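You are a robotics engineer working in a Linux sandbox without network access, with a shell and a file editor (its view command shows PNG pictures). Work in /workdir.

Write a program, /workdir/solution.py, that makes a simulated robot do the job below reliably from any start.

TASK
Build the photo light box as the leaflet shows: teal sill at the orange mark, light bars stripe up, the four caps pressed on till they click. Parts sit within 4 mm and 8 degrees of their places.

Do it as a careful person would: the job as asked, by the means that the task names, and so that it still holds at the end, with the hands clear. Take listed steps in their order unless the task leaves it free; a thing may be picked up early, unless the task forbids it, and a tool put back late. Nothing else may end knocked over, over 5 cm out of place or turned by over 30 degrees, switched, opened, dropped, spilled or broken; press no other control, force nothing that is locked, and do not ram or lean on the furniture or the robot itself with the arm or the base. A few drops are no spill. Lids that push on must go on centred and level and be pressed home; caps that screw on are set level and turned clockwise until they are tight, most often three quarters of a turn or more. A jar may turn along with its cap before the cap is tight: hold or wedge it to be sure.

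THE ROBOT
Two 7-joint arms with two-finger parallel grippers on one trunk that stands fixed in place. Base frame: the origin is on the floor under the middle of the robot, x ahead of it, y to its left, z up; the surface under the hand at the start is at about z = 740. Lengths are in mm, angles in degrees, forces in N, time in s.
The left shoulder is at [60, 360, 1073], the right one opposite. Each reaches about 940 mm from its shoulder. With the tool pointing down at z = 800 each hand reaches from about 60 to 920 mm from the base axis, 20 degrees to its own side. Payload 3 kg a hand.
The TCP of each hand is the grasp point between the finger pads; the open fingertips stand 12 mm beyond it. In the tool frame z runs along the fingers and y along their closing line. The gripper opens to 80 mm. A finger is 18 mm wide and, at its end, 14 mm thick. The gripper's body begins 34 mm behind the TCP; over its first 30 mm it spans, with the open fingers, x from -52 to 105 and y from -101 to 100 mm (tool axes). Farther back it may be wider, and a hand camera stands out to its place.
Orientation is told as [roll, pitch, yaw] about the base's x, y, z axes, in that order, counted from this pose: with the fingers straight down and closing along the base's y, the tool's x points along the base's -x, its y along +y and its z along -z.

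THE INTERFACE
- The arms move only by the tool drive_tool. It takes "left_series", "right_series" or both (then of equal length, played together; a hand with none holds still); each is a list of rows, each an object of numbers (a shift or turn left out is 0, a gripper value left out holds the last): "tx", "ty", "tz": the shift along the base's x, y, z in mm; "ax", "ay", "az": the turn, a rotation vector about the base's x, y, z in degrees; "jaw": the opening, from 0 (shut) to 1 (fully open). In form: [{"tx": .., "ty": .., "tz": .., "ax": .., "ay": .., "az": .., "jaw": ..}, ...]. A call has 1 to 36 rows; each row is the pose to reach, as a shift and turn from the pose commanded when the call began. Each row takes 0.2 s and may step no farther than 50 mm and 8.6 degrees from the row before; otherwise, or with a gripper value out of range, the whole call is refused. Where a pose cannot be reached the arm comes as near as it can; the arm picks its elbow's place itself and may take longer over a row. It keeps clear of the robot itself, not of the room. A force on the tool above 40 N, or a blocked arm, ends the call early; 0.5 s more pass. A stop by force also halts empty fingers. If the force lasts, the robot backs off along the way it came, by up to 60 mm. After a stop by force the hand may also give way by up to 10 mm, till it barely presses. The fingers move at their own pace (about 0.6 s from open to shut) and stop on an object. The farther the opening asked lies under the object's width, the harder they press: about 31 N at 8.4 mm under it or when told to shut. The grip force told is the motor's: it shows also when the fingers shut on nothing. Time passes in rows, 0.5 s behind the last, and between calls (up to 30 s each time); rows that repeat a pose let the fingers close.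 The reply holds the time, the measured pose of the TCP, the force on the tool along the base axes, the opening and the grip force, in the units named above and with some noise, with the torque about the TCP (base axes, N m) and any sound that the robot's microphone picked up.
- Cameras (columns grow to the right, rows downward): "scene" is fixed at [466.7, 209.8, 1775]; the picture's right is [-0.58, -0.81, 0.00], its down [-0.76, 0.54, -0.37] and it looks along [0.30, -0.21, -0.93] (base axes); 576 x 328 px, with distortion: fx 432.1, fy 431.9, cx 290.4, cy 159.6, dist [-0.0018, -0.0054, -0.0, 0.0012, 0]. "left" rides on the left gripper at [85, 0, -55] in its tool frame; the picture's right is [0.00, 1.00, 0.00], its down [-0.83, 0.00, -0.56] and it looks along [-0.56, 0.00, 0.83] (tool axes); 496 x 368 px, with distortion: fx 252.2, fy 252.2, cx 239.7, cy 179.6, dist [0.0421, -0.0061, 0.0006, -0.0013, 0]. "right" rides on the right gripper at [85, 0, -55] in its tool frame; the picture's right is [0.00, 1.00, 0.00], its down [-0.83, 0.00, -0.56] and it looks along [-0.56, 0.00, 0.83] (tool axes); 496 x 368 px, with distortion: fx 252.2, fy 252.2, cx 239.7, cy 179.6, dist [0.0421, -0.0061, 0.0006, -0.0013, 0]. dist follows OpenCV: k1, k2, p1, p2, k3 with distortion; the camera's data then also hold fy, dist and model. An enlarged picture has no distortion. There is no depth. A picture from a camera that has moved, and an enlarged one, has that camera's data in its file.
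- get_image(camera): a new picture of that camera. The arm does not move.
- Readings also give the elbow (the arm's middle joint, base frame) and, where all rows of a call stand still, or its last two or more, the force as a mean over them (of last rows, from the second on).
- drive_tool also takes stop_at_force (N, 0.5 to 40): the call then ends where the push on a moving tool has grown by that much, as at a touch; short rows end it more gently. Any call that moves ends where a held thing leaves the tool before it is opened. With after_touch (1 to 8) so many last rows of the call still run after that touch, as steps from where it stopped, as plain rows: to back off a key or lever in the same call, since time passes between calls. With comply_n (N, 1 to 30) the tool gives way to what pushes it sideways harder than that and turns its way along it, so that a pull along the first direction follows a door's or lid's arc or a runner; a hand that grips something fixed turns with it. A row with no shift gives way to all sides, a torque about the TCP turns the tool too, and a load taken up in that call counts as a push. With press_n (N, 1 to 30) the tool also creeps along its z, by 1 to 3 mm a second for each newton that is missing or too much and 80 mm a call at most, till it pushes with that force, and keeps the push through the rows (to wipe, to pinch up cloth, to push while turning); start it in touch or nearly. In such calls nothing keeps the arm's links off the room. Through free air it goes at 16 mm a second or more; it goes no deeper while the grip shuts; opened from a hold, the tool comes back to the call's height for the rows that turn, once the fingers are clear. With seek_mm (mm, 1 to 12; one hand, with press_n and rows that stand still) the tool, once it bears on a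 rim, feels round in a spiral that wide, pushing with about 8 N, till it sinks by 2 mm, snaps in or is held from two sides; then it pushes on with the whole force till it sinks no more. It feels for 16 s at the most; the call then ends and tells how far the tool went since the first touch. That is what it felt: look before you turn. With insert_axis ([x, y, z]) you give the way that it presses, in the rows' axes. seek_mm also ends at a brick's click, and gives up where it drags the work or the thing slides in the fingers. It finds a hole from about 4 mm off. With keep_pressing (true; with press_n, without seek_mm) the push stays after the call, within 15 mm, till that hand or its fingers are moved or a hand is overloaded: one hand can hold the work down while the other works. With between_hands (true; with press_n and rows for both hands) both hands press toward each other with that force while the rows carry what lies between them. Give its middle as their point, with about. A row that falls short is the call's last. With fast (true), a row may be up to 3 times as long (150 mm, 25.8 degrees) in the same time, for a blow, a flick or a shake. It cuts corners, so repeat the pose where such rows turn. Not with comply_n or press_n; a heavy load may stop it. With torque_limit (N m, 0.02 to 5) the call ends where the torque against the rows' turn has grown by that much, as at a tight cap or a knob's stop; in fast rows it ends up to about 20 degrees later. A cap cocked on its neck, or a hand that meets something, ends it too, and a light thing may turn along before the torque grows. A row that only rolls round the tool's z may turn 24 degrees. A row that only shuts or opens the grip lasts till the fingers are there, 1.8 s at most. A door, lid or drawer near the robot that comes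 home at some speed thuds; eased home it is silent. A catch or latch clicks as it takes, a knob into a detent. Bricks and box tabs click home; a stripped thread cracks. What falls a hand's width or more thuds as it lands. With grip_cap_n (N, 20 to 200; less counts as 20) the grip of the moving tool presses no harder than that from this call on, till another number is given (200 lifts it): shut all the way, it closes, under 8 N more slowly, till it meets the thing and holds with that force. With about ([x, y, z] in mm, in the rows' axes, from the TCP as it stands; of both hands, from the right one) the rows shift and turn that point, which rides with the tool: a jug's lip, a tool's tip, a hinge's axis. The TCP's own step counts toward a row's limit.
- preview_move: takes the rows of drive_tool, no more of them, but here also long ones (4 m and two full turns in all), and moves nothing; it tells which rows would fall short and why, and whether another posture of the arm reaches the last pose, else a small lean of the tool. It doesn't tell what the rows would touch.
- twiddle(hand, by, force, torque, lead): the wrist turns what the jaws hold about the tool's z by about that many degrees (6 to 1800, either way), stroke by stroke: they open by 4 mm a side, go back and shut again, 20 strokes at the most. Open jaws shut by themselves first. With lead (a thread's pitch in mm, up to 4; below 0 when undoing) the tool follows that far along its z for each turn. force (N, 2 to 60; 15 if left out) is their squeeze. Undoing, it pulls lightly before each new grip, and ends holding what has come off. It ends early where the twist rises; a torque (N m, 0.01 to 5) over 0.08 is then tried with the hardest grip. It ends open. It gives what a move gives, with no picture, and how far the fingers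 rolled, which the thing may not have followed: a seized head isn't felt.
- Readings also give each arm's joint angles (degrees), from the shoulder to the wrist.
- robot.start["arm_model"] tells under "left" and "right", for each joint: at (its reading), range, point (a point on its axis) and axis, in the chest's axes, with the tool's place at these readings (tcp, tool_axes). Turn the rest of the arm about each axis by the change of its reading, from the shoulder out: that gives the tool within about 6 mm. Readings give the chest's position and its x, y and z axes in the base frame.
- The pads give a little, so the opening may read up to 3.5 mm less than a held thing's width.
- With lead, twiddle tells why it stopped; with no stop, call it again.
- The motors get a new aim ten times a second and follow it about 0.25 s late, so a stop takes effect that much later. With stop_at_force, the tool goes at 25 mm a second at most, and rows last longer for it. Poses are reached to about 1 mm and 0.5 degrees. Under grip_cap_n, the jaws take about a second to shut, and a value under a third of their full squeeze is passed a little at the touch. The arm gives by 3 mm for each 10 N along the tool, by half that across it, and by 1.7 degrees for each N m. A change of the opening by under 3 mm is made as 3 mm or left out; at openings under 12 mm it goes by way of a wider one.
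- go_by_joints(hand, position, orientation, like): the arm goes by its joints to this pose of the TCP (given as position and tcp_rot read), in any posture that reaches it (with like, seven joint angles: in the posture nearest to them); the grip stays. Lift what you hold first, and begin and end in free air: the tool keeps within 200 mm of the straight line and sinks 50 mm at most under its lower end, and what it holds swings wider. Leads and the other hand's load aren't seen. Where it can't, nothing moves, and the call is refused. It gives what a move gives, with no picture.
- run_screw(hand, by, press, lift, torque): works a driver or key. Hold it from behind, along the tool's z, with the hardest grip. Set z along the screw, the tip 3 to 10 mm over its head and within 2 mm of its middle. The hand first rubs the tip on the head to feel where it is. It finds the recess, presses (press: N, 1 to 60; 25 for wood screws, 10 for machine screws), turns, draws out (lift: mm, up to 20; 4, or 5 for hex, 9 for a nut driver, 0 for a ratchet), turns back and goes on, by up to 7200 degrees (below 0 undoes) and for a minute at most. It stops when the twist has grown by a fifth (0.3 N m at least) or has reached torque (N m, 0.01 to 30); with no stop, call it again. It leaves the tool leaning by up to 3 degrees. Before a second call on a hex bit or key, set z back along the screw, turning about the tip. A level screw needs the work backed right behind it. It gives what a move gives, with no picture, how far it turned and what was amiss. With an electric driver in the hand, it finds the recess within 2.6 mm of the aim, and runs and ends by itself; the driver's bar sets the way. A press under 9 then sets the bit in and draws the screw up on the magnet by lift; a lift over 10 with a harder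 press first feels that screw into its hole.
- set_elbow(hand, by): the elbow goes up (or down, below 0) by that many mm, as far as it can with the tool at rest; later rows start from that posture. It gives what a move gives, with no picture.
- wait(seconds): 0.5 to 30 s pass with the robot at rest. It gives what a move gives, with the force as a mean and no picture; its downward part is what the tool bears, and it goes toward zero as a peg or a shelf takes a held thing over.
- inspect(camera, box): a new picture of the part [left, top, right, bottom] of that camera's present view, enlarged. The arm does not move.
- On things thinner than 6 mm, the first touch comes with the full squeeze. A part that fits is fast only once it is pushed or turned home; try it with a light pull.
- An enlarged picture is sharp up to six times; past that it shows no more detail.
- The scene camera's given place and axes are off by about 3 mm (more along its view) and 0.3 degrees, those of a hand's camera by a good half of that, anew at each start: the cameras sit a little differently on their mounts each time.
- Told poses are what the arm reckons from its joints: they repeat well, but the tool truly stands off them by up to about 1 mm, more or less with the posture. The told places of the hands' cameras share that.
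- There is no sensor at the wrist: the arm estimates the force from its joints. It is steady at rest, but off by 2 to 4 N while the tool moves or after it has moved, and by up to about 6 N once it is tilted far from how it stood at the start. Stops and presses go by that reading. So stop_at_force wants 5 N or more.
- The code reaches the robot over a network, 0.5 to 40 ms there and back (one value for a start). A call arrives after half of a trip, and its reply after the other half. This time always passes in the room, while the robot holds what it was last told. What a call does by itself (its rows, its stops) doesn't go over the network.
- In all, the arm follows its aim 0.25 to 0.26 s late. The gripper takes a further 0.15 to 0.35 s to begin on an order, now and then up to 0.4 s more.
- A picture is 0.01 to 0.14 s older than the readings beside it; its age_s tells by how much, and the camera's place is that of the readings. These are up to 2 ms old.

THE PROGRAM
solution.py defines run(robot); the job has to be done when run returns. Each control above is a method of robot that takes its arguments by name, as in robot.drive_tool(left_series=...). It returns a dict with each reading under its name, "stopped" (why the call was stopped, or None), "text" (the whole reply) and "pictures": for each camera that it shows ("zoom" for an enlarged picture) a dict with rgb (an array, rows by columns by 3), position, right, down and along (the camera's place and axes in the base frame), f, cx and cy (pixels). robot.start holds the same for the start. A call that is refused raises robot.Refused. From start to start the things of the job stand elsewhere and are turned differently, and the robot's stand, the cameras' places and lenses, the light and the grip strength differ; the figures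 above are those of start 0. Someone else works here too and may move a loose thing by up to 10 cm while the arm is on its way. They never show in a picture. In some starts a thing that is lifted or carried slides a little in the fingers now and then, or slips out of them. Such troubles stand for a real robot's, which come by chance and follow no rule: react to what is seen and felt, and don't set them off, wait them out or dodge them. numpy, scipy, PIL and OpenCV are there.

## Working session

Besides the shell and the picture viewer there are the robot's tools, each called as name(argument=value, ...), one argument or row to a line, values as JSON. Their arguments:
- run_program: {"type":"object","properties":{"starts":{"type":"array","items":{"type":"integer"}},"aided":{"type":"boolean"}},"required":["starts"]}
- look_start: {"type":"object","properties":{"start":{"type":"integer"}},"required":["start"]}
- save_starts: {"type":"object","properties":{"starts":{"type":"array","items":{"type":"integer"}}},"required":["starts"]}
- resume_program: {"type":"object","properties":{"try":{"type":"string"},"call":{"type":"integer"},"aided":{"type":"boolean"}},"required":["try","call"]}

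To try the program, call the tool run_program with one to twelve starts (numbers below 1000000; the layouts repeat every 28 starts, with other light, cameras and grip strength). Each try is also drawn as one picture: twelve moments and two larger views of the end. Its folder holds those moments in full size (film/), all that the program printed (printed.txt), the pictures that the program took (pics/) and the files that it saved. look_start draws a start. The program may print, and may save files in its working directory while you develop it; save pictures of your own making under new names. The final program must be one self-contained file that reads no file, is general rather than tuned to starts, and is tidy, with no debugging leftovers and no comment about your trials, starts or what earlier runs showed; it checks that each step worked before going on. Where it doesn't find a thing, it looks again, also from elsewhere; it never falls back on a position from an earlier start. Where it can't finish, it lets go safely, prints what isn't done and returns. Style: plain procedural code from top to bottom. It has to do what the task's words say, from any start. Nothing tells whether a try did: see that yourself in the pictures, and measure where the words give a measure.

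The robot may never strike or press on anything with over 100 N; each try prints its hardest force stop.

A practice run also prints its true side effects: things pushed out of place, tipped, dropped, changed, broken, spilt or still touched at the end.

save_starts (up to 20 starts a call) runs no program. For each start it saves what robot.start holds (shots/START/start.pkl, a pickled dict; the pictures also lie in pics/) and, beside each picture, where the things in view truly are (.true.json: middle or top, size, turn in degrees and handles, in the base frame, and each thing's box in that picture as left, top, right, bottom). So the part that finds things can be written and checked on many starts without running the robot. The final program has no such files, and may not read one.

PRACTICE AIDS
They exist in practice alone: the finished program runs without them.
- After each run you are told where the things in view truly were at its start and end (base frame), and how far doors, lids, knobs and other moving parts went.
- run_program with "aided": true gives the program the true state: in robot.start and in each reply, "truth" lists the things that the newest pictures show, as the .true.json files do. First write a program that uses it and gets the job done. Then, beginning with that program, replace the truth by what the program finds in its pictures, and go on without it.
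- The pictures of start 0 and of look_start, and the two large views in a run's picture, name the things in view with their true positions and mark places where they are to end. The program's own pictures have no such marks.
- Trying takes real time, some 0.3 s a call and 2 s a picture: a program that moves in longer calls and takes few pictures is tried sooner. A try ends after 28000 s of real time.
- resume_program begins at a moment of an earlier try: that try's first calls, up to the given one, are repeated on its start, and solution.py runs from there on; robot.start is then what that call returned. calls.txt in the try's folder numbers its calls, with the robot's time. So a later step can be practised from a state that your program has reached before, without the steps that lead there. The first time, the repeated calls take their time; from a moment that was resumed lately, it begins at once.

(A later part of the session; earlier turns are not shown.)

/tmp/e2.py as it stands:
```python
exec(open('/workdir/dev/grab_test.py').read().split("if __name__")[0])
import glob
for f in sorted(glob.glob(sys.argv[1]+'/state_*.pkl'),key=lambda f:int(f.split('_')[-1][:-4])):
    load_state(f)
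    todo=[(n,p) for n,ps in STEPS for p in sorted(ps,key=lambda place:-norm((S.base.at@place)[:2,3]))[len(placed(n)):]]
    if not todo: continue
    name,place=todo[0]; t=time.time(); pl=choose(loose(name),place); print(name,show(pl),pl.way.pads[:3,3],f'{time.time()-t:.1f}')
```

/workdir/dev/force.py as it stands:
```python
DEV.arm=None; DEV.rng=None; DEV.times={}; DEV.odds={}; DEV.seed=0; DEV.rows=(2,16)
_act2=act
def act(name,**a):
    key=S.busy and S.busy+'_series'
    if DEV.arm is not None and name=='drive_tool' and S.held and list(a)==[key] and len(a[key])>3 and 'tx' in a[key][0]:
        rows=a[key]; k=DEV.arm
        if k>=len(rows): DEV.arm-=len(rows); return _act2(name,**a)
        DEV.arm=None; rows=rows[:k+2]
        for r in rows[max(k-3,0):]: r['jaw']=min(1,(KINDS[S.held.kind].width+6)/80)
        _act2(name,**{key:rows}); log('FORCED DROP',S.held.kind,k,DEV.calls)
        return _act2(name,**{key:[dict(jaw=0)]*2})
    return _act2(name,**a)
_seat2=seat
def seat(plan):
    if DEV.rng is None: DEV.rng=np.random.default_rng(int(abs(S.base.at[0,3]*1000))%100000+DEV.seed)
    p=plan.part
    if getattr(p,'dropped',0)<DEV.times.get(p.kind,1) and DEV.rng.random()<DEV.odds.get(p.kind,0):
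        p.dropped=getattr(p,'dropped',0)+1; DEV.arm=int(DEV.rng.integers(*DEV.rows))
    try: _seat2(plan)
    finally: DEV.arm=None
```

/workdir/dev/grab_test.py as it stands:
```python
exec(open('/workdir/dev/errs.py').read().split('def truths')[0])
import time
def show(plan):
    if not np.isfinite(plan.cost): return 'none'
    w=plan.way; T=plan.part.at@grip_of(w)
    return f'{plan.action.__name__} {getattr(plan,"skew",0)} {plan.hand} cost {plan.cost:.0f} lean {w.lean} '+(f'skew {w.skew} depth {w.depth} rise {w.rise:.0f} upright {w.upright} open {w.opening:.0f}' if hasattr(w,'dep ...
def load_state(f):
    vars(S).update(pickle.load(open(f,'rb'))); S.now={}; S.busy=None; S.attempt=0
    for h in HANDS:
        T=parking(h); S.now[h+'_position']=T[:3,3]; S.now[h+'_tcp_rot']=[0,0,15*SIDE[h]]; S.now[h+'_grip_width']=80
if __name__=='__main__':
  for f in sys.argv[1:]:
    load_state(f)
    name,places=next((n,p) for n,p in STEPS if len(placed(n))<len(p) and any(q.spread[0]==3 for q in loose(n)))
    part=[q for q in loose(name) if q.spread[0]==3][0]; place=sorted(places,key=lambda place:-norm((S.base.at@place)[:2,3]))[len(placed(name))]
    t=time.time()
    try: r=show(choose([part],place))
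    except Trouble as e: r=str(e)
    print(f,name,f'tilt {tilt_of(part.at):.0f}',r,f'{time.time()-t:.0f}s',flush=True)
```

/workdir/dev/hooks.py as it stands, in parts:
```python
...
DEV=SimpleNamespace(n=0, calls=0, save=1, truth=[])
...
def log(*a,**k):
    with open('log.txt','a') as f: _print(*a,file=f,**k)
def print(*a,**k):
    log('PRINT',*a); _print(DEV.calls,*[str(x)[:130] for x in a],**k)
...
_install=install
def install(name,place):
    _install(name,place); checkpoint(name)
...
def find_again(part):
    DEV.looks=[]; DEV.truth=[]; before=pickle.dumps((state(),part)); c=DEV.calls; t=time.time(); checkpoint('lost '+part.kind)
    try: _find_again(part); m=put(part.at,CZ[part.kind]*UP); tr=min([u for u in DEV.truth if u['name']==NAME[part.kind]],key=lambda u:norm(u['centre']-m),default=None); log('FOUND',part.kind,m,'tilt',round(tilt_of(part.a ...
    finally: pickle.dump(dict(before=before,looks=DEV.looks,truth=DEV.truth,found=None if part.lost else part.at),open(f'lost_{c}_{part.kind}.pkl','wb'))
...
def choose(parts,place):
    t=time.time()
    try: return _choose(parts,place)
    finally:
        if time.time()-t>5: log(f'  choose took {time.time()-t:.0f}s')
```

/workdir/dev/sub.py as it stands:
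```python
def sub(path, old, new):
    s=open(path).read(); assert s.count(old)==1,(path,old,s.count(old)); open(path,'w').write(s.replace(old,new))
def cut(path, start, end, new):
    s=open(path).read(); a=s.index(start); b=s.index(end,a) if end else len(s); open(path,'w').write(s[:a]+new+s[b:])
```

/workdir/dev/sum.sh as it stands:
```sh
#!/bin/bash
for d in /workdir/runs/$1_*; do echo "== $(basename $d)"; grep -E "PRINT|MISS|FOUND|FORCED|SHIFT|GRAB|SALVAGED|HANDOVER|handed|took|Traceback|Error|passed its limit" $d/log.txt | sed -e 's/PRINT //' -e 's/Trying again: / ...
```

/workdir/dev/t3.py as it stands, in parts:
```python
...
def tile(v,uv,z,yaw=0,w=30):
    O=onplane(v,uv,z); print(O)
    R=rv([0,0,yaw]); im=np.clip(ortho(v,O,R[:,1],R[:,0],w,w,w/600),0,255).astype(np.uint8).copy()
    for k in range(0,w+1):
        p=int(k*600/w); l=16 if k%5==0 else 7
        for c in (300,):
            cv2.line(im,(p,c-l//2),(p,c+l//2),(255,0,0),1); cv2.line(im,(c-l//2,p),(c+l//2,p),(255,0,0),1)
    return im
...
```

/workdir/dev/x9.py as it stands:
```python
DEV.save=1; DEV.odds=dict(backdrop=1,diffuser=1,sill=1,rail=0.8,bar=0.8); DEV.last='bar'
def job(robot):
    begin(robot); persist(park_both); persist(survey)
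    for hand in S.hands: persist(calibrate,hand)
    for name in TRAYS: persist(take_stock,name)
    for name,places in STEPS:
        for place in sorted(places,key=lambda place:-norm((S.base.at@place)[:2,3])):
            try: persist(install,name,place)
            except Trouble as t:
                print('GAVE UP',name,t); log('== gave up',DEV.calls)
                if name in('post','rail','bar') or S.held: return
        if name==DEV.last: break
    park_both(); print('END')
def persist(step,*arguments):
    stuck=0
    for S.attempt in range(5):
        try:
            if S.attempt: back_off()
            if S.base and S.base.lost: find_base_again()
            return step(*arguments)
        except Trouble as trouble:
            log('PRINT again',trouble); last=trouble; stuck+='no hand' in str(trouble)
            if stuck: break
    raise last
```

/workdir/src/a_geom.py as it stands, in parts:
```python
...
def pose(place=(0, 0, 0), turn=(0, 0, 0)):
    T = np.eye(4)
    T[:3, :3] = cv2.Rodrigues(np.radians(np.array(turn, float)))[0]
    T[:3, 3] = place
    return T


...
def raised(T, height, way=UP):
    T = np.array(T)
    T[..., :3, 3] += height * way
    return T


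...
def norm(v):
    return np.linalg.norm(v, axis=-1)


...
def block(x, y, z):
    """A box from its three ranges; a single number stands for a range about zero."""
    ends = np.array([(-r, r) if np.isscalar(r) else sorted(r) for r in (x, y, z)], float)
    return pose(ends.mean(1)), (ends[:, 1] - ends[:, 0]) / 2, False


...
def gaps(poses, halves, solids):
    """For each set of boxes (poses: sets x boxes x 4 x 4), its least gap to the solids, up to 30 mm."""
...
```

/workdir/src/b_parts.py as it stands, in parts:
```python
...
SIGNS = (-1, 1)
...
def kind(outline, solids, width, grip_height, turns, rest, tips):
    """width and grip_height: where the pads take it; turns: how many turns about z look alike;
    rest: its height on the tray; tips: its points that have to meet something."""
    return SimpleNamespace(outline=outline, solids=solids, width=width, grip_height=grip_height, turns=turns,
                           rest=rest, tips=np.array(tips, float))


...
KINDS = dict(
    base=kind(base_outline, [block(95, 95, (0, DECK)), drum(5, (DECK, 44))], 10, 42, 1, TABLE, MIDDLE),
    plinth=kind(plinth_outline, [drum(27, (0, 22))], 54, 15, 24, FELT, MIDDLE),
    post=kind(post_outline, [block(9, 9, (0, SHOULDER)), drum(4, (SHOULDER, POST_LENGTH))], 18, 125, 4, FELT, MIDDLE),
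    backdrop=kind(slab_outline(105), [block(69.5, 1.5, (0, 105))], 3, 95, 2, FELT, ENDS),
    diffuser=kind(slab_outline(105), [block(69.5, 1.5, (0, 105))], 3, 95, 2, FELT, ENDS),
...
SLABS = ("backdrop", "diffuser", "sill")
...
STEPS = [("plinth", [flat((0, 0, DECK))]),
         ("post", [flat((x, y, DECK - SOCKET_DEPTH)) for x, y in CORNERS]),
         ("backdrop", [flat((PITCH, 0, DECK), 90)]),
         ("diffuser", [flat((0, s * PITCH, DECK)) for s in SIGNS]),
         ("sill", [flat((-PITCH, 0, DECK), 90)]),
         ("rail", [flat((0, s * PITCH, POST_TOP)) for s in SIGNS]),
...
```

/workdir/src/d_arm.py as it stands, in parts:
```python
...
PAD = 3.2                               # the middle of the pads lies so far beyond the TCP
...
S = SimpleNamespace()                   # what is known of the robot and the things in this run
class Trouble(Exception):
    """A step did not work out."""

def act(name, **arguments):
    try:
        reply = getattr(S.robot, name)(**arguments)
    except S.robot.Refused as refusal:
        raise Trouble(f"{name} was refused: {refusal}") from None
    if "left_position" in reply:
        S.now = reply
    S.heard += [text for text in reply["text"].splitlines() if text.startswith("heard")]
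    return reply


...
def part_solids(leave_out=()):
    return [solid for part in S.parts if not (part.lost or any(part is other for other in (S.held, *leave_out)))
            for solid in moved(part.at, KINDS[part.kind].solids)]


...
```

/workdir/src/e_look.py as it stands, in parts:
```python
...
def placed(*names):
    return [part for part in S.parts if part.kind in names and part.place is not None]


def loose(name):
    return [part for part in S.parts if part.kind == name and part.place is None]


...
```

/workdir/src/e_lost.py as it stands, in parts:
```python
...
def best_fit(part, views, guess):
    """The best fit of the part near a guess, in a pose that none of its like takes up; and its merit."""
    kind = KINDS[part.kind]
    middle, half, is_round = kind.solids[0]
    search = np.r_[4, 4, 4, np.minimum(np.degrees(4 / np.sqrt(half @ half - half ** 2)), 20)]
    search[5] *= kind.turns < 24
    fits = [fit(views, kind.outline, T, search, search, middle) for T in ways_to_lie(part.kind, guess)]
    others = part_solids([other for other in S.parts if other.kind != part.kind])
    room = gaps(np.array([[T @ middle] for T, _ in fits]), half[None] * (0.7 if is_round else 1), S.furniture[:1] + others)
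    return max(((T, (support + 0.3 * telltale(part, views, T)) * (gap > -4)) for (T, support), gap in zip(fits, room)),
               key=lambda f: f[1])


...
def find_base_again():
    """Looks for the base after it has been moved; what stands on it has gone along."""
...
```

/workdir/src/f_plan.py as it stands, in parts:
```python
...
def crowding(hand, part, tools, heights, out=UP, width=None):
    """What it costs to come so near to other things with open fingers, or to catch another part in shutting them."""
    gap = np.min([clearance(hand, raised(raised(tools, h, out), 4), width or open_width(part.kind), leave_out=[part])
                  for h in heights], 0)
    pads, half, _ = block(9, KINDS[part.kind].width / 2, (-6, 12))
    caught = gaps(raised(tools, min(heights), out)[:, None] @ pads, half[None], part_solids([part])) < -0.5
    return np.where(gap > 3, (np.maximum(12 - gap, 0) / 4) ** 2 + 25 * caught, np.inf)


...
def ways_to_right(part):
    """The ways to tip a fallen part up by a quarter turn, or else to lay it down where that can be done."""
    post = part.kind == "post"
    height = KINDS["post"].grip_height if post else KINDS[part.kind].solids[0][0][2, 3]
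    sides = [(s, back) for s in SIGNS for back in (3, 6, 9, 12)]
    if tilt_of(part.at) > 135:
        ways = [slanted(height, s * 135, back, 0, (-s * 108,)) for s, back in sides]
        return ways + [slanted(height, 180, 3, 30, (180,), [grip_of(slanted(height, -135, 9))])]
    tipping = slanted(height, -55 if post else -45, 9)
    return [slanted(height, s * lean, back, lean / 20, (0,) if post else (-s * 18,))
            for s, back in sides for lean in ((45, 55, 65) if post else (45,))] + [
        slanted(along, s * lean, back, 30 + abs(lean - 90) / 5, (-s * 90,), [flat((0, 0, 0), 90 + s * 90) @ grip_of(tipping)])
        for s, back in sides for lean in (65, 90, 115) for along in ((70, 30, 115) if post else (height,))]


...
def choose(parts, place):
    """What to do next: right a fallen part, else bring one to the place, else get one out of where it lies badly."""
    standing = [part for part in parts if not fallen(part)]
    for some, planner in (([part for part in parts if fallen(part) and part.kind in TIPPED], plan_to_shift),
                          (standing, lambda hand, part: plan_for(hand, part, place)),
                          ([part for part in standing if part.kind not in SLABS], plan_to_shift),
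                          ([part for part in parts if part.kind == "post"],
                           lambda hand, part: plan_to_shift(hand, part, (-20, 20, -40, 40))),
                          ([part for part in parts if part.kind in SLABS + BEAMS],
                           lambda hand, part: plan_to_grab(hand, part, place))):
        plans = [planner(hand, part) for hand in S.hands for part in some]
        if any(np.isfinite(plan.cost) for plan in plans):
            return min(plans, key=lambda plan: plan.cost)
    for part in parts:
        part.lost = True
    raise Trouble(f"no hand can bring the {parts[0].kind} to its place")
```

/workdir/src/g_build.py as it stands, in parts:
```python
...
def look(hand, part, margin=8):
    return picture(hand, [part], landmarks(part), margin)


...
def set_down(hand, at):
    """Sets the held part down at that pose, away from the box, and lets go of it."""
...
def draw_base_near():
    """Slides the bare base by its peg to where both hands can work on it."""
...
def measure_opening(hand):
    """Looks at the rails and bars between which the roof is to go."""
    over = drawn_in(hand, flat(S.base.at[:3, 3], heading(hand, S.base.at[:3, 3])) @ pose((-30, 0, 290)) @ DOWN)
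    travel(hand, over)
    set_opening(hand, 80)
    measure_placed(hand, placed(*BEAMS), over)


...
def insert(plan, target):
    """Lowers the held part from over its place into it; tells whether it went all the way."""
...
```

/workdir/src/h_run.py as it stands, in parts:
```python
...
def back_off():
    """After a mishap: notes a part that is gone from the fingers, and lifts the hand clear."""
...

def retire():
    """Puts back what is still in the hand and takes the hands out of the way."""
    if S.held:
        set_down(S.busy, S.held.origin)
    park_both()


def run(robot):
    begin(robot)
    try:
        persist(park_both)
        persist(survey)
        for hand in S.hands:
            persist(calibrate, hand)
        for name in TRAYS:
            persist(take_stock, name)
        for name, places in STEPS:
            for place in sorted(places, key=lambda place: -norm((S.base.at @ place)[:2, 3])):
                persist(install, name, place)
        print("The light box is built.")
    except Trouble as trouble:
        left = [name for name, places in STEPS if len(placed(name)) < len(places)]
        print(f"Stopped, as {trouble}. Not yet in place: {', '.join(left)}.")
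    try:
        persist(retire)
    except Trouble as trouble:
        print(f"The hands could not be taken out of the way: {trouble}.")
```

View /workdir/start0/pics/000_scene.png

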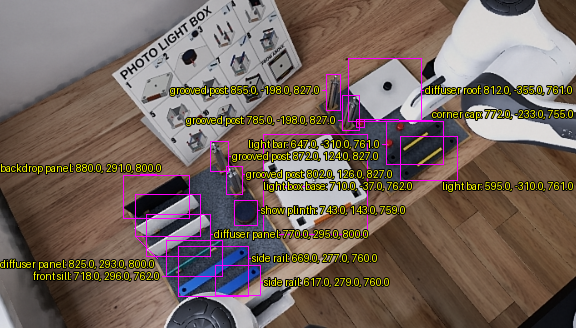

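```bash
cd /workdir; cp -r src dev/src_bak3; cat > /tmp/p.py <<'EOF'
import sys; sys.path.insert(0,'/workdir/dev')
from sub import *
sub('src/f_plan.py','''    pads, half, _ = block(9, KINDS[part.kind].width / 2, (-6, 12))
    caught = gaps(raised(tools, min(heights), out)[:, None] @ pads, half[None], part_solids([part])) < -0.5
''','''    pads = np.array([pose((0, s * KINDS[part.kind].width / 2, PAD)) for s in SIGNS])
    caught = gaps(raised(tools, min(heights), out)[:, None] @ pads, np.tile((9, 1.5, 9), (2, 1)), part_solids([part])) < -0.5
''')
sub('src/f_plan.py','''    for part in parts:
        part.lost = True
    raise Trouble(f"no hand can bring the {parts[0].kind} to its place")
''','''    raise Stuck(f"no hand can get at the {parts[0].kind}")
''')
sub('src/f_plan.py','for along in ((70, 30, 115) if post','for along in ((70, 30, 115, 15) if post')
sub('src/d_arm.py','''def act(name''','''class Stuck(Trouble):
    """A part lies where no hand can take it."""


def act(name''')
EOF
python3 /tmp/p.py; export OMP_NUM_THREADS=1; dev/build.sh; python3 /tmp/e2.py runs/023_start0 2>&1 | tail -20; cat dev/map.py | head -40; ls runs/023_start0/*.pkl | head -3; ls -d runs/022*/ 
```

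```text
built
exec(open('/workdir/dev/grab_test.py').read().split("if __name__")[0])
def draw(f,size=400):
    load_state(f); P=[q for q in S.parts if q.spread[0]==3 and q.place is None]; c=P[-1].at[:2,3] if P else S.base.at[:2,3]
    c=(c+S.base.at[:2,3]*0.3)/1.3; im=np.full((size,size,3),235,np.uint8); k=size/520
    def poly(solid,col,t):
        p=(corners([solid])[:,:2]-c)[:,::-1]*-k+size/2; cv2.polylines(im,[cv2.convexHull((p*16).astype(np.int32))],True,col,t,cv2.LINE_AA,4)
    for s in S.furniture[1:]: poly(s,(90,150,180),1)
    for q in S.parts:
        for s in moved(q.at,KINDS[q.kind].solids): poly(s,(0,0,255) if any(q is p for p in P) else (0,0,0),1)
    for h in HANDS:
        cv2.circle(im,tuple(((S.shoulder[h][:2]-c)[::-1]*-k+size/2).astype(int).tolist()),int(790*k),(0,160,0),1)
    cv2.putText(im,f[5:-4]+' '+' '.join(f'{p.kind} {tilt_of(p.at):.0f} z{(p.at@KINDS[p.kind].solids[0][0])[2,3]:.0f}' for p in P),(2,12),0,0.38,(255,0,255),1); return im
ims=[draw(f) for f in sys.argv[1:]]; n=min(4,len(ims)); ims+=[ims[0]*0]*(-len(ims)%n)
cv2.imwrite('/tmp/m.png',np.vstack([np.hstack(ims[i:i+n]) for i in range(0,len(ims),n)]))
runs/022_start29/
runs/022_start32/
runs/022_start33/
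runs/022_start35/
runs/022_start38/
runs/022_start44/
runs/022_start46/
runs/022_start6/ls: cannot access 'runs/023_start0/*.pkl': No such file or directory
```

```bash
cd /workdir; export OMP_NUM_THREADS=1; for d in runs/*/; do n=$(ls $d/state_*.pkl 2>/dev/null | wc -l); echo -n "$(basename $d):$n "; done; echo; python3 /tmp/e2.py runs/022_start29 2>&1 | tail -22
```

```text
002_start0:0 013_start0:7 013_start1:0 013_start2:17 013_start3:19 013_start4:3 013_start5:5 013_start6:6 013_start9:17 014_start0:19 014_start1:19 014_start10:2 014_start11:15 014_start12:19 014_start13:19 014_start14:8 014_start15:19 014_start16:6 014_start4:19 014_start6:5 014_start8:9 016_start0:0 016_start1:0 016_start10:0 016_start12:0 016_start2:0 016_start3:0 016_start4:0 016_start6:0 016_start8:0 016_start9:0 017_start16:7 017_start17:18 017_start18:18 017_start4:18 017_start5:13 017_start6:18 017_start7:18 017_start9:18 018_start5:0 019_start5:0 020_start7:2 021_start0:43 021_start1:25 021_start10:1 021_start2:50 021_start3:14 021_start5:24 021_start6:37 021_start8:14 022_start29:18 022_start32:18 022_start33:20 022_start35:30 022_start38:22 022_start44:24 022_start46:18 022_start6:22 023_start0:0 023_start1:0 024_start32:0 025_start38:1 026_start44:0 027_start32:0 028_start56:35 028_start57:37 028_start58:2 028_start59:30 028_start60:41 028_start61:31 
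post fetch 0 left cost 0 lean 0  tooltilt 0 [  0.   0. 125.] 0.1
post fetch 0 right cost 0 lean 0  tooltilt 0 [  0.   0. 125.] 0.1
post fetch 0 right cost 0 lean -10  tooltilt 10 [  0.   0. 125.] 0.1
post fetch 0 left cost 1 lean -10  tooltilt 10 [  0.   0. 125.] 0.0
backdrop fetch 4 left cost 2 lean 0  tooltilt 0 [ 0.  0. 95.] 0.9
diffuser fetch 0 left cost 0 lean 0  tooltilt 0 [ 0.  0. 95.] 2.5
diffuser fetch 0 left cost 0 lean 0  tooltilt 0 [ 0.  0. 95.] 1.2
sill fetch 0 left cost 17 lean 20  tooltilt 20 [-30.   0.  23.] 1.5
rail fetch 0 left cost 2 lean 0  tooltilt 0 [0. 0. 4.] 0.6
rail fetch 0 left cost 2 lean 0  tooltilt 0 [-15.   0.  10.] 0.3
bar fetch 0 right cost 2 lean 0  tooltilt 0 [0. 0. 5.] 0.5
bar fetch 0 right cost 2 lean 0  tooltilt 0 [0. 0. 5.] 0.3
cap fetch 0 right cost 7 lean 0  tooltilt 0 [ 0.  0. 10.] 0.7
cap fetch 0 right cost 7 lean 0  tooltilt 0 [ 0.  0. 10.] 0.5
cap fetch 0 right cost 7 lean 10  tooltilt 10 [ 0.   0.  11.5] 0.4
cap fetch 0 right cost 7 lean 0  tooltilt 0 [ 0.  0. 10.] 0.2
roof fetch 0 right cost 0 lean 0  tooltilt 0 [ 0.  0. 20.] 0.2
```

```bash
cd /workdir; cat > /tmp/p.py <<'EOF'
import sys; sys.path.insert(0,'/workdir/dev')
from sub import *
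sub('src/h_run.py','''            return step(*arguments)
        except Trouble as trouble:''','''            return step(*arguments)
        except Stuck:
            raise
        except Trouble as trouble:''')
cut('src/h_run.py','def install(','def retire(','''def next_move(name, place):
    """Plans for the parts of a kind as they were last seen or, if no hand gets at them so, after another look."""
    for part in loose(name):
        if part.lost:
            find_again(part)
    if name == "plinth":
        draw_base_near()
    try:
        return choose(loose(name), place)
    except Stuck:
        for part in loose(name):
            find_again(part)
        return choose(loose(name), place)


def install(name, place):
    """Fills one place with a part of that kind."""
    for _ in range(5):
        if not S.held:
            S.plan = next_move(name, place)
            if name == "roof":
                measure_opening(S.plan.hand)
            S.plan.action(S.plan)
        if S.plan.place is not None:
            return seat(S.plan)
        set_down(S.busy, S.plan.spot)
    raise Trouble(f"the {name} does not stay upright")


def build():
    """Goes through the leaflet's steps. A plate that is hemmed in by the other plates waits till they are in."""
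    waiting = []
    for name, places in STEPS:
        while waiting and name not in SLABS:
            persist(install, *waiting.pop(0))
        for place in sorted(places, key=lambda place: -norm((S.base.at @ place)[:2, 3])):
            try:
                if not any(norm(part.place[:3, 3] - place[:3, 3]) < 1 for part in placed(name)):
                    persist(install, name, place)
            except Stuck:
                if name not in SLABS:
                    raise
                waiting.append((name, place))


''')
sub('src/h_run.py','''        for name, places in STEPS:
            for place in sorted(places, key=lambda place: -norm((S.base.at @ place)[:2, 3])):
                persist(install, name, place)
        print(''','''        build()
        print(''')
sub('src/e_lost.py','''    kind = KINDS[part.kind]
    spots = sorted(''','''    kind, part.lost = KINDS[part.kind], True
    spots = sorted(''')
open('dev/x9.py','w').write('''DEV.save=1; DEV.odds=dict(post=0.5); DEV.last='post'; DEV.rows=(2,25)
STEPS[:]=STEPS[:[n for n,_ in STEPS].index(DEV.last)+1]
def persist(step,*arguments):
    for S.attempt in range(5):
        try:
            if S.attempt: back_off()
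            if S.base and S.base.lost: find_base_again()
            return step(*arguments)
        except Stuck: log('PRINT stuck',DEV.calls); raise
        except Trouble as trouble:
            log('PRINT again',trouble); last=trouble
    raise last
''')
EOF
python3 /tmp/p.py; dev/build.sh dev/hooks.py dev/force.py dev/x9.py
```

```text
built
```

run_program(
  starts=[58,62,63,64,65,66,67,68],
  aided=true,
)

```text
start 58: the program ran to its end; ended at 378 s after 252 calls; force stops 0; side effects: none; picture: runs/029_start58/film.png
truly, at the start (base frame, mm): light box base middle [696.0, -91.0, 762.0], turned -92.0 degrees; show plinth middle [724.0, 110.0, 759.0], turned -58.0 degrees; grooved post middle [871.0, 81.0, 827.0], turned -85.0 degrees; grooved post middle [849.0, -256.0, 827.0], turned -86.0 degrees; grooved post middle [802.0, 75.0, 827.0], turned -85.0 degrees; grooved post middle [779.0, -261.0, 827.0], turned -86.0 degrees; backdrop panel middle [859.0, 248.0, 800.0], turned -85.0 degrees; diffuser panel middle [804.0, 243.0, 800.0], turned -85.0 degrees; diffuser panel middle [749.0, 238.0, 800.0], turned -85.0 degrees; front sill middle [697.0, 234.0, 762.0], turned -85.0 degrees; side rail middle [651.0, 208.0, 760.0], turned -85.0 degrees; light bar middle [649.0, -381.0, 761.0], turned -86.0 degrees; side rail middle [600.0, 204.0, 760.0], turned -85.0 degrees; light bar middle [597.0, -385.0, 761.0], turned -86.0 degrees; diffuser roof middle [816.0, -416.0, 761.0], turned -86.0 degrees; corner cap middle [816.0, -268.0, 755.0], turned 20.0 degrees
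truly, at the end (base frame, mm): light box base middle [640.0, -80.0, 762.0], turned -96.0 degrees; show plinth middle [640.0, -81.0, 783.0], turned -5.0 degrees; grooved post middle [573.0, 1.0, 825.0], turned -6.0 degrees; grooved post middle [722.0, -13.0, 825.0], turned -95.0 degrees; grooved post middle [559.0, -148.0, 825.0], turned -96.0 degrees; grooved post middle [708.0, -163.0, 825.0], turned -95.0 degrees; backdrop panel middle [859.0, 248.0, 800.0], turned -85.0 degrees; diffuser panel middle [749.0, 238.0, 800.0], turned -85.0 degrees; front sill middle [697.0, 234.0, 762.0], turned -85.0 degrees; side rail middle [651.0, 208.0, 760.0], turned -85.0 degrees; light bar middle [649.0, -381.0, 761.0], turned -86.0 degrees; side rail middle [600.0, 204.0, 760.0], turned -85.0 degrees; light bar middle [597.0, -385.0, 761.0], turned -86.0 degrees; diffuser roof middle [816.0, -416.0, 761.0], turned -86.0 degrees; corner cap middle [816.0, -268.0, 755.0], turned 20.0 degrees; corner cap middle [760.0, -307.0, 755.0], turned -143.0 degrees
250 The light box is built.

start 62: the program ran to its end; ended at 409 s after 273 calls; force stops 0; side effects: none; picture: runs/029_start62/film.png
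truly, at the start (base frame, mm): light box base middle [745.0, -36.0, 762.0], turned 82.0 degrees; show plinth middle [746.0, 156.0, 759.0], turned -93.0 degrees; grooved post middle [895.0, 136.0, 827.0], turned -93.0 degrees; grooved post middle [905.0, -198.0, 827.0], turned -90.0 degrees; grooved post middle [825.0, 140.0, 827.0], turned -93.0 degrees; grooved post middle [835.0, -198.0, 827.0], turned -90.0 degrees; backdrop panel middle [906.0, 303.0, 800.0], turned -93.0 degrees; diffuser panel middle [852.0, 306.0, 800.0], turned -93.0 degrees; diffuser panel middle [797.0, 309.0, 800.0], turned -93.0 degrees; front sill middle [745.0, 312.0, 762.0], turned -93.0 degrees; side rail middle [695.0, 294.0, 760.0], turned -93.0 degrees; light bar middle [697.0, -310.0, 761.0], turned -90.0 degrees; side rail middle [643.0, 296.0, 760.0], turned -93.0 degrees; light bar middle [645.0, -310.0, 761.0], turned -90.0 degrees; diffuser roof middle [862.0, -355.0, 761.0], turned -90.0 degrees; corner cap middle [792.0, -197.0, 755.0], turned 179.0 degrees
truly, at the end (base frame, mm): light box base middle [697.0, 0.0, 762.0], turned 81.0 degrees; show plinth middle [697.0, 1.0, 783.0], turned -124.0 degrees; grooved post middle [635.0, 86.0, 825.0], turned -99.0 degrees; grooved post middle [611.0, -62.0, 825.0], turned -99.0 degrees; grooved post middle [783.0, 62.0, 825.0], turned -99.0 degrees; grooved post middle [759.0, -86.0, 825.0], turned -99.0 degrees; backdrop panel middle [906.0, 303.0, 800.0], turned -93.0 degrees; diffuser panel middle [851.0, 306.0, 800.0], turned -93.0 degrees; diffuser panel middle [796.0, 309.0, 800.0], turned -93.0 degrees; front sill middle [745.0, 312.0, 762.0], turned -93.0 degrees; side rail middle [695.0, 294.0, 760.0], turned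 -93.0 degrees; light bar middle [697.0, -310.0, 761.0], turned -90.0 degrees; side rail middle [643.0, 296.0, 760.0], turned -93.0 degrees; light bar middle [645.0, -310.0, 761.0], turned -90.0 degrees; diffuser roof middle [862.0, -355.0, 761.0], turned -90.0 degrees; corner cap middle [792.0, -197.0, 755.0], turned 179.0 degrees
270 The light box is built.

start 63: the program ran to its end; ended at 458 s after 335 calls; force stops 0; side effects: none; picture: runs/029_start63/film.png
truly, at the start (base frame, mm): light box base middle [764.0, -91.0, 762.0], turned -92.0 degrees; show plinth middle [578.0, 97.0, 759.0], turned 112.0 degrees; grooved post middle [829.0, 71.0, 827.0], turned -96.0 degrees; grooved post middle [856.0, -262.0, 827.0], turned -91.0 degrees; grooved post middle [759.0, 78.0, 827.0], turned -96.0 degrees; grooved post middle [786.0, -261.0, 827.0], turned -91.0 degrees; backdrop panel middle [848.0, 237.0, 800.0], turned -96.0 degrees; diffuser panel middle [793.0, 242.0, 800.0], turned -96.0 degrees; diffuser panel middle [739.0, 248.0, 800.0], turned -96.0 degrees; front sill middle [687.0, 253.0, 762.0], turned -96.0 degrees; side rail middle [637.0, 237.0, 760.0], turned -96.0 degrees; light bar middle [646.0, -370.0, 761.0], turned -91.0 degrees; side rail middle [585.0, 242.0, 760.0], turned -96.0 degrees; light bar middle [594.0, -369.0, 761.0], turned -91.0 degrees; diffuser roof middle [810.0, -418.0, 761.0], turned -91.0 degrees; corner cap middle [725.0, -279.0, 755.0], turned 95.0 degrees
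truly, at the end (base frame, mm): light box base middle [698.0, -112.0, 762.0], turned -94.0 degrees; show plinth middle [698.0, -112.0, 783.0], turned 91.0 degrees; grooved post middle [629.0, -32.0, 825.0], turned -94.0 degrees; grooved post middle [778.0, -42.0, 825.0], turned -94.0 degrees; grooved post middle [618.0, -181.0, 825.0], turned -94.0 degrees; grooved post middle [768.0, -192.0, 825.0], turned -94.0 degrees; backdrop panel middle [848.0, 237.0, 800.0], turned -96.0 degrees; diffuser panel middle [793.0, 242.0, 800.0], turned -96.0 degrees; diffuser panel middle [738.0, 248.0, 800.0], turned -96.0 degrees; light bar middle [646.0, -370.0, 761.0], turned -91.0 degrees; side rail middle [585.0, 242.0, 760.0], turned -96.0 degrees; light bar middle [594.0, -369.0, 761.0], turned -91.0 degrees; diffuser roof middle [810.0, -418.0, 761.0], turned -91.0 degrees; corner cap middle [725.0, -279.0, 755.0], turned 95.0 degrees; corner cap middle [702.0, -336.0, 755.0], turned -91.0 degrees; corner cap middle [722.0, -411.0, 755.0], turned -46.0 degrees
333 The light box is built.

start 64: the program ran to its end; ended at 579 s after 347 calls; force stops 0; side effects: none; picture: runs/029_start64/film.png
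truly, at the start (base frame, mm): light box base middle [757.0, -50.0, 762.0], turned -85.0 degrees; show plinth middle [676.0, 154.0, 759.0], turned 60.0 degrees; grooved post middle [889.0, 131.0, 827.0], turned -96.0 degrees; grooved post middle [886.0, -199.0, 827.0], turned -87.0 degrees; grooved post middle [819.0, 138.0, 827.0], turned -96.0 degrees; grooved post middle [816.0, -202.0, 827.0], turned -87.0 degrees; backdrop panel middle [908.0, 297.0, 800.0], turned -96.0 degrees; diffuser panel middle [853.0, 303.0, 800.0], turned -96.0 degrees; diffuser panel middle [798.0, 308.0, 800.0], turned -96.0 degrees; front sill middle [746.0, 314.0, 762.0], turned -96.0 degrees; side rail middle [696.0, 298.0, 760.0], turned -96.0 degrees; light bar middle [683.0, -320.0, 761.0], turned -87.0 degrees; side rail middle [645.0, 303.0, 760.0], turned -96.0 degrees; light bar middle [631.0, -323.0, 761.0], turned -87.0 degrees; diffuser roof middle [850.0, -358.0, 761.0], turned -87.0 degrees; corner cap middle [752.0, -240.0, 755.0], turned 60.0 degrees
truly, at the end (base frame, mm): light box base middle [690.0, -7.0, 762.0], turned -83.0 degrees; show plinth middle [690.0, -7.0, 783.0], turned 80.0 degrees; grooved post middle [606.0, 59.0, 825.0], turned -83.0 degrees; grooved post middle [624.0, -90.0, 825.0], turned -83.0 degrees; grooved post middle [755.0, 77.0, 825.0], turned -83.0 degrees; grooved post middle [773.0, -72.0, 825.0], turned -83.0 degrees; backdrop panel middle [907.0, 297.0, 800.0], turned -96.0 degrees; diffuser panel middle [853.0, 303.0, 800.0], turned -96.0 degrees; diffuser panel middle [798.0, 308.0, 800.0], turned -96.0 degrees; front sill middle [746.0, 314.0, 762.0], turned -96.0 degrees; side rail middle [696.0, 298.0, 760.0], turned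 -96.0 degrees; light bar middle [683.0, -320.0, 761.0], turned -87.0 degrees; side rail middle [645.0, 303.0, 760.0], turned -96.0 degrees; light bar middle [631.0, -323.0, 761.0], turned -87.0 degrees; diffuser roof middle [850.0, -358.0, 761.0], turned -87.0 degrees; corner cap middle [752.0, -240.0, 755.0], turned 60.0 degrees
344 The light box is built.

start 65: the program ran to its end; ended at 688 s after 373 calls; force stops 0; side effects: none; picture: runs/029_start65/film.png
truly, at the start (base frame, mm): light box base middle [758.0, -90.0, 762.0], turned 88.0 degrees; show plinth middle [591.0, 69.0, 757.0], turned 59.0 degrees; grooved post middle [879.0, 72.0, 827.0], turned -88.0 degrees; grooved post middle [846.0, -251.0, 827.0], turned -91.0 degrees; grooved post middle [809.0, 70.0, 827.0], turned -88.0 degrees; grooved post middle [776.0, -249.0, 827.0], turned -91.0 degrees; backdrop panel middle [875.0, 239.0, 800.0], turned -88.0 degrees; diffuser panel middle [820.0, 237.0, 800.0], turned -88.0 degrees; diffuser panel middle [765.0, 235.0, 800.0], turned -88.0 degrees; front sill middle [713.0, 233.0, 762.0], turned -88.0 degrees; side rail middle [666.0, 210.0, 760.0], turned -88.0 degrees; light bar middle [635.0, -358.0, 761.0], turned -91.0 degrees; side rail middle [614.0, 208.0, 760.0], turned -88.0 degrees; light bar middle [583.0, -356.0, 761.0], turned -91.0 degrees; diffuser roof middle [794.0, -486.0, 757.0], turned -85.0 degrees; corner cap middle [708.0, -292.0, 755.0], turned -91.0 degrees
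truly, at the end (base frame, mm): light box base middle [646.0, -78.0, 762.0], turned 87.0 degrees; show plinth middle [647.0, -78.0, 783.0], turned 47.0 degrees; grooved post middle [576.0, 1.0, 825.0], turned -93.0 degrees; grooved post middle [725.0, -7.0, 825.0], turned -93.0 degrees; grooved post middle [567.0, -149.0, 825.0], turned -93.0 degrees; grooved post middle [717.0, -157.0, 825.0], turned -93.0 degrees; backdrop panel middle [874.0, 239.0, 800.0], turned -88.0 degrees; diffuser panel middle [820.0, 237.0, 800.0], turned -88.0 degrees; diffuser panel middle [765.0, 235.0, 800.0], turned -88.0 degrees; front sill middle [713.0, 233.0, 762.0], turned -88.0 degrees; side rail middle [666.0, 210.0, 760.0], turned -88.0 degrees; light bar middle [635.0, -358.0, 761.0], turned -91.0 degrees; side rail middle [614.0, 208.0, 760.0], turned -88.0 degrees; light bar middle [583.0, -356.0, 761.0], turned -91.0 degrees; diffuser roof middle [794.0, -486.0, 757.0], turned -85.0 degrees; corner cap middle [708.0, -292.0, 755.0], turned -91.0 degrees
370 The light box is built.

start 66: the program ran to its end; ended at 478 s after 310 calls; force stops 0; side effects: none; picture: runs/029_start66/film.png
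truly, at the start (base frame, mm): light box base middle [690.0, 19.0, 762.0], turned -94.0 degrees; show plinth middle [563.0, 235.0, 758.0], turned 74.0 degrees; grooved post middle [844.0, 193.0, 827.0], turned -96.0 degrees; grooved post middle [838.0, -160.0, 827.0], turned -87.0 degrees; grooved post middle [774.0, 201.0, 827.0], turned -96.0 degrees; grooved post middle [768.0, -163.0, 827.0], turned -87.0 degrees; backdrop panel middle [864.0, 359.0, 800.0], turned -96.0 degrees; diffuser panel middle [809.0, 365.0, 800.0], turned -96.0 degrees; diffuser panel middle [754.0, 371.0, 800.0], turned -96.0 degrees; front sill middle [702.0, 376.0, 762.0], turned -96.0 degrees; side rail middle [652.0, 361.0, 760.0], turned -96.0 degrees; light bar middle [636.0, -282.0, 761.0], turned -87.0 degrees; side rail middle [601.0, 366.0, 760.0], turned -96.0 degrees; light bar middle [584.0, -285.0, 761.0], turned -87.0 degrees; diffuser roof middle [803.0, -319.0, 761.0], turned -87.0 degrees; corner cap middle [703.0, -211.0, 755.0], turned -22.0 degrees
truly, at the end (base frame, mm): light box base middle [650.0, 2.0, 762.0], turned -93.0 degrees; show plinth middle [651.0, 2.0, 783.0], turned 26.0 degrees; grooved post middle [580.0, 82.0, 825.0], turned -93.0 degrees; grooved post middle [571.0, -68.0, 825.0], turned -93.0 degrees; grooved post middle [730.0, 73.0, 825.0], turned -93.0 degrees; grooved post middle [721.0, -77.0, 825.0], turned -93.0 degrees; backdrop panel middle [864.0, 359.0, 800.0], turned -96.0 degrees; diffuser panel middle [809.0, 365.0, 800.0], turned -96.0 degrees; diffuser panel middle [754.0, 371.0, 800.0], turned -96.0 degrees; front sill middle [702.0, 376.0, 762.0], turned -96.0 degrees; side rail middle [652.0, 361.0, 760.0], turned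 -96.0 degrees; light bar middle [636.0, -282.0, 761.0], turned -87.0 degrees; side rail middle [601.0, 366.0, 760.0], turned -96.0 degrees; light bar middle [584.0, -285.0, 761.0], turned -87.0 degrees; diffuser roof middle [803.0, -319.0, 761.0], turned -87.0 degrees; corner cap middle [703.0, -211.0, 755.0], turned -22.0 degrees
308 The light box is built.

start 67: the program ran to its end; ended at 253 s after 209 calls; force stops 0; side effects: none; picture: runs/029_start67/film.png
truly, at the start (base frame, mm): light box base middle [753.0, -151.0, 762.0], turned -92.0 degrees; show plinth middle [575.0, 65.0, 757.0], turned 37.0 degrees; grooved post middle [862.0, 33.0, 827.0], turned -95.0 degrees; grooved post middle [861.0, -305.0, 827.0], turned -90.0 degrees; grooved post middle [792.0, 39.0, 827.0], turned -95.0 degrees; grooved post middle [791.0, -306.0, 827.0], turned -90.0 degrees; backdrop panel middle [877.0, 200.0, 800.0], turned -95.0 degrees; diffuser panel middle [822.0, 204.0, 800.0], turned -95.0 degrees; diffuser panel middle [767.0, 208.0, 800.0], turned -95.0 degrees; front sill middle [715.0, 212.0, 762.0], turned -95.0 degrees; side rail middle [666.0, 195.0, 760.0], turned -95.0 degrees; light bar middle [653.0, -418.0, 761.0], turned -90.0 degrees; side rail middle [614.0, 199.0, 760.0], turned -95.0 degrees; light bar middle [601.0, -418.0, 761.0], turned -90.0 degrees; diffuser roof middle [818.0, -463.0, 761.0], turned -90.0 degrees; corner cap middle [708.0, -318.0, 755.0], turned -90.0 degrees
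truly, at the end (base frame, mm): light box base middle [650.0, -96.0, 762.0], turned -93.0 degrees; show plinth middle [649.0, -96.0, 783.0], turned 41.0 degrees; grooved post middle [862.0, 33.0, 827.0], turned -95.0 degrees; grooved post middle [861.0, -305.0, 827.0], turned -90.0 degrees; grooved post middle [792.0, 39.0, 827.0], turned -95.0 degrees; grooved post middle [791.0, -306.0, 827.0], turned -90.0 degrees; backdrop panel middle [877.0, 200.0, 800.0], turned -95.0 degrees; diffuser panel middle [822.0, 204.0, 800.0], turned -95.0 degrees; diffuser panel middle [767.0, 208.0, 800.0], turned -95.0 degrees; front sill middle [715.0, 212.0, 762.0], turned -95.0 degrees; side rail middle [666.0, 195.0, 760.0], turned -95.0 degrees; light bar middle [653.0, -418.0, 761.0], turned -90.0 degrees; side rail middle [614.0, 199.0, 760.0], turned -95.0 degrees; light bar middle [601.0, -418.0, 761.0], turned -90.0 degrees; diffuser roof middle [818.0, -463.0, 761.0], turned -90.0 degrees; corner cap middle [708.0, -318.0, 755.0], turned -90.0 degrees
203 Stopped, as the post did not go in. Not yet in place: post.

start 68: the program ran to its end; ended at 915 s after 459 calls; force stops 0; side effects: none; picture: runs/029_start68/film.png
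truly, at the start (base frame, mm): light box base middle [749.0, 11.0, 762.0], turned -87.0 degrees; show plinth middle [650.0, 229.0, 759.0], turned 52.0 degrees; grooved post middle [840.0, 195.0, 827.0], turned -99.0 degrees; grooved post middle [842.0, -159.0, 827.0], turned -86.0 degrees; grooved post middle [771.0, 206.0, 827.0], turned -99.0 degrees; grooved post middle [772.0, -163.0, 827.0], turned -86.0 degrees; backdrop panel middle [867.0, 360.0, 800.0], turned -99.0 degrees; diffuser panel middle [813.0, 368.0, 800.0], turned -99.0 degrees; diffuser panel middle [759.0, 377.0, 800.0], turned -99.0 degrees; front sill middle [707.0, 385.0, 762.0], turned -99.0 degrees; side rail middle [657.0, 371.0, 760.0], turned -99.0 degrees; light bar middle [641.0, -284.0, 761.0], turned -86.0 degrees; side rail middle [605.0, 379.0, 760.0], turned -99.0 degrees; light bar middle [589.0, -287.0, 761.0], turned -86.0 degrees; diffuser roof middle [809.0, -318.0, 761.0], turned -86.0 degrees; corner cap middle [792.0, -200.0, 755.0], turned 19.0 degrees
truly, at the end (base frame, mm): light box base middle [650.0, 0.0, 762.0], turned -83.0 degrees; show plinth middle [650.0, 1.0, 783.0], turned 46.0 degrees; grooved post middle [585.0, -83.0, 825.0], turned -173.0 degrees; grooved post middle [567.0, 66.0, 825.0], turned 7.0 degrees; grooved post middle [716.0, 84.0, 825.0], turned -83.0 degrees; grooved post middle [733.0, -65.0, 825.0], turned -83.0 degrees; backdrop panel middle [867.0, 360.0, 800.0], turned -99.0 degrees; diffuser panel middle [813.0, 369.0, 800.0], turned -99.0 degrees; diffuser panel middle [758.0, 377.0, 800.0], turned -99.0 degrees; front sill middle [707.0, 385.0, 762.0], turned -99.0 degrees; side rail middle [657.0, 371.0, 760.0], turned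 -99.0 degrees; light bar middle [641.0, -284.0, 761.0], turned -86.0 degrees; side rail middle [605.0, 379.0, 760.0], turned -99.0 degrees; light bar middle [589.0, -287.0, 761.0], turned -86.0 degrees; diffuser roof middle [809.0, -318.0, 761.0], turned -86.0 degrees; corner cap middle [792.0, -200.0, 755.0], turned 19.0 degrees
457 The light box is built.
```

```bash
cd /workdir; dev/sum.sh 029; grep -v "^  fit" runs/029_start67/log.txt | tail -40 | cut -c1-200
```

```text
== 029_start58
FORCED DROP post 16 190
FOUND post [698.32  25.07 819.37] tilt 0 131s ('err', ([ 0.32, -0.93,  0.37]), 0)
The light box is built.
== 029_start62
   MISS 148
again the post did not go in
FORCED DROP post 2 180
FOUND post [894.37 136.82 827.35] tilt 0 161s ('err', ([0.37, 0.82, 0.35]), 0)
The light box is built.
== 029_start63
again the base is not where it was
   MISS 187
again the post did not go in
   MISS 201
again the post did not go in
   MISS 218
again the post did not go in
FORCED DROP post 3 252
FOUND post [829.37  72.67 828.01] tilt 0 124s ('err', ([1.37, 1.67, 1.01]), 0)
   MISS 308
again the post did not go in
The light box is built.
== 029_start64
FORCED DROP post 9 115
FOUND post [ 773.37 -103.    819.79] tilt 0 134s ('err', ([ 0.37, -0.  ,  0.79]), 0)
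FORCED DROP post 2 247
FOUND post [888.31 131.66 827.85] tilt 0 93s ('err', ([0.31, 0.66, 0.85]), 0)
FOUND post [888.85 131.24 828.01] tilt 0 78s ('err', ([-0.15,  0.24,  1.01]), 0)
The light box is built.
== 029_start65
FORCED DROP post 8 134
FOUND post [ 817.79 -197.26  818.45] tilt 0 332s ('err', ([-0.21, -0.26, -0.55]), 0)
FORCED DROP post 12 250
FOUND post [781.17  49.19 827.59] tilt 0 67s ('err', ([1.17, 0.19, 0.59]), 0)
FORCED DROP post 2 315
FOUND post [879.3   72.89 827.94] tilt 0 64s ('err', ([0.3 , 0.89, 0.94]), 0)
The light box is built.
== 029_start66
FORCED DROP post 4 139
FOUND post [ 767.81 -162.64  826.88] tilt 0 175s ('err', ([-1.19,  0.36, -0.12]), 0)
FORCED DROP post 0 216
   MISS 225
again the post did not go in
FORCED DROP post 23 256
FOUND post [569.3  -68.08 825.26] tilt 0 71s ('err', ([-1.7 , -0.08,  0.26]), 0)
The light box is built.
== 029_start67
FORCED DROP post 4 128
   MISS 132
again the post did not go in
   MISS 154
again the post did not go in
   MISS 173
again the post did not go in
   MISS 188
again the post did not go in
   MISS 202
again the post did not go in
Stopped, as the post did not go in. Not yet in place: post.
== 029_start68
FORCED DROP post 6 164
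FOUND post [839.64 194.58 827.98] tilt 0 160s ('err', ([-0.36, -0.42,  0.98]), 0)
FORCED DROP post 18 236
FOUND post [657.72 196.78 753.31] tilt 89 145s ('err', ([-58.28, 112.78, -71.69]), 0)
SHIFT post left 39.1 -55 [ -9.83   0.   131.88] -40 0
again the post is not where it was
FOUND post [852.26 100.68 749.36] tilt 90 120s ('err', ([ 0.26, -0.32,  0.36]), 90)
SHIFT post left 47.3 90 [12.  0. 30.] 0 0
FOUND post [636.46 219.15 757.26] tilt 90 74s ('err', ([ 0.46, -0.85,  0.26]), 90)
SHIFT post right 9.0 55 [  9.83   0.   131.88] 0 0
FOUND post [696.45 230.52 827.83] tilt 0 64s ('err', ([ 0.45, -0.48,  0.83]), 0)
The light box is built.
PLAN plinth right 1.9 10 [ 0.    0.   16.52] 0 0
  STOP 106 stopped in row 16 (right hand): the force on the tool changed by as much as was asked
   lowered [ 0.41 -0.09  0.67] [-0.1, -1.0, 0.3]
== checkpoint plinth call 110 t 131.0
PLAN post right 0.0 0 [  0.   0. 125.] 0 0
FORCED DROP post 4 128
  STOP 131 stopped in row 6 (right hand): the force on the tool changed by as much as was asked
   lowered [ 0.93  0.07 29.96] [-0.3, -0.4, 0.0]
   MISS 132
PRINT again the post did not go in
  STOP 152 stopped in row 12 (right hand): the force on the tool changed by as much as was asked
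   lowered [ 0.29  0.15 17.05] [3.0, 1.2, -3.7]
  STOP 153 stopped in row 10 (right hand): the force on the tool changed by as much as was asked
   lowered [ 1.79  0.34 15.84] [3.2, 0.1, -3.1]
   MISS 154
PRINT again the post did not go in
  STOP 172 stopped in row 10 (right hand): the force on the tool changed by as much as was asked
   lowered [ 1.23 -0.18 26.14] [0.5, 0.1, -1.5]
   MISS 173
PRINT again the post did not go in
  STOP 186 stopped in row 12 (right hand): the force on the tool changed by as much as was asked
   lowered [ 1.41  0.98 17.46] [1.8, 0.4, -3.7]
  STOP 187 stopped in row 10 (right hand): the force on the tool changed by as much as was asked
   lowered [ 1.03  0.46 16.26] [4.2, 1.5, -3.6]
   MISS 188
PRINT again the post did not go in
  STOP 201 stopped in row 9 (right hand): the force on the tool changed by as much as was asked
   lowered [ 0.23  0.18 26.32] [0.8, -0.5, -0.1]
   MISS 202
PRINT again the post did not go in
PRINT Stopped, as the post did not go in. Not yet in place: post.
```

```bash
cd /workdir; awk '/checkpoint post call/{c++} c>=1 && c<2' runs/029_start63/log.txt | cut -c1-150 | head -70; echo; grep -B14 -A3 "MISS 148" runs/029_start62/log.txt | cut -c1-150
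```

```text
== checkpoint post call 136 t 173.7
PLAN post right 0.4 -10 [  0.   0. 125.] 0 0
  fit71 measure sup 0.81 at [ 855.41 -261.6   747.77] d [-0.2  -0.91  0.2 ] [ 0.08  0.02 -0.71]
  fit72 measure sup 0.73 at [ 855.25 -261.75  747.72] d [-0.17 -0.16 -0.05] [ 0.   -0.    0.02]
  fit73 measure sup 0.76 at [ 855.36 -261.66  747.83] d [-0.05 -0.06  0.06] [ 0.   -0.   -0.01]
  fit74 measure_in_hand sup 0.74 at [ 856.37 -262.04  778.23] d [ 0.12  0.08 -0.21] [-0.21 -0.18 -0.02]
  fit75 measure_in_hand sup 0.74 at [ 856.5  -262.06  777.93] d [-0.44  0.09  1.5 ] [-0.21  0.15 -0.04]
  fit76 measure sup 0.93 at [ 698.09 -111.4   739.4 ] d [ 0.15 -0.12  0.03] [-0.09  0.05 -0.09]
  fit77 find_place sup 0.73 at [ 698.13 -111.27  739.4 ] d [ 0.04  0.14 -0.  ] [-0.  0. -0.]
  fit78 measure_in_hand sup 0.63 at [754.83 -63.22 796.46] d [-0.01  0.1   0.13] [-0.06  0.05  0.01]
  fit79 measure_in_hand sup 0.63 at [754.78 -63.21 796.54] d [0.03 0.12 5.22] [-0.06  0.55  0.01]
  fit80 measure_in_hand sup 0.48 at [759.03 -63.43 788.43] d [0.15 0.13 5.99] [-0.11  2.56 -0.01]
  STOP 157 stopped in row 19 (right hand): the force on the tool changed by as much as was asked
   lowered [-1.08 -0.46  0.72] [-0.5, -0.9, 1.3]
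  fit81 measure sup 0.79 at [778.11 -42.11 745.28] d [ 0.27 -0.64  0.05] [0.13 0.21 0.41]

== checkpoint post call 126 t 164.7
PLAN post right 0.3 -10 [  0.   0. 125.] 0 0
  fit61 measure sup 0.81 at [ 833.73 -197.58  748.15] d [-0.38 -0.97  0.22] [ 0.13  0.01 -0.7 ]
  fit62 measure sup 0.71 at [ 833.62 -197.55  748.53] d [-0.1   0.04  0.38] [-0.  0. -0.]
  fit63 measure sup 0.76 at [ 833.37 -197.58  748.53] d [-0.37  0.    0.38] [-0.   -0.   -0.02]
  fit64 measure_in_hand sup 0.74 at [ 834.02 -197.83  778.55] d [ 0.09  0.08 -0.18] [ 0.29  0.11 -0.01]
  fit65 measure_in_hand sup 0.75 at [ 834.03 -197.82  778.55] d [0.26 0.09 1.82] [ 0.27  0.67 -0.01]
  fit66 measure sup 0.89 at [696.39   0.78 739.98] d [ 0.17 -0.15  0.62] [-0.06 -0.02 -0.01]
  fit67 find_place sup 0.77 at [844.42 -22.59 739.92] d [ 0.13 -0.26 -0.  ] [-0.  0. -0.]
  fit68 measure_in_hand sup 0.63 at [740.56 -58.66 796.72] d [-0.03 -0.03 -0.04] [ 0.03  0.06 -0.04]
  fit69 measure_in_hand sup 0.66 at [743.11 -58.83 796.63] d [-0.66 -0.07  4.84] [-0.12  1.33 -0.05]
  fit70 measure_in_hand sup 0.51 at [744.45 -58.98 788.81] d [-0.16 -0.09  5.97] [-0.14  2.18 -0.03]
  STOP 147 stopped in row 10 (right hand): the force on the tool changed by as much as was asked
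   lowered [-0.65 -0.14 24.34] [1.4, 0.2, -0.3]
   MISS 148
PRINT again the post did not go in
  fit71 measure sup 0.90 at [696.37   0.99 739.78] d [ 0.01 -0.16 -0.2 ] [-0.06 -0.06 -0.09]
  fit72 find_place sup 0.59 at [844.46 -22.39 739.62] d [ 0.07 -0.5  -0.  ] [-0.  0. -0.]
```

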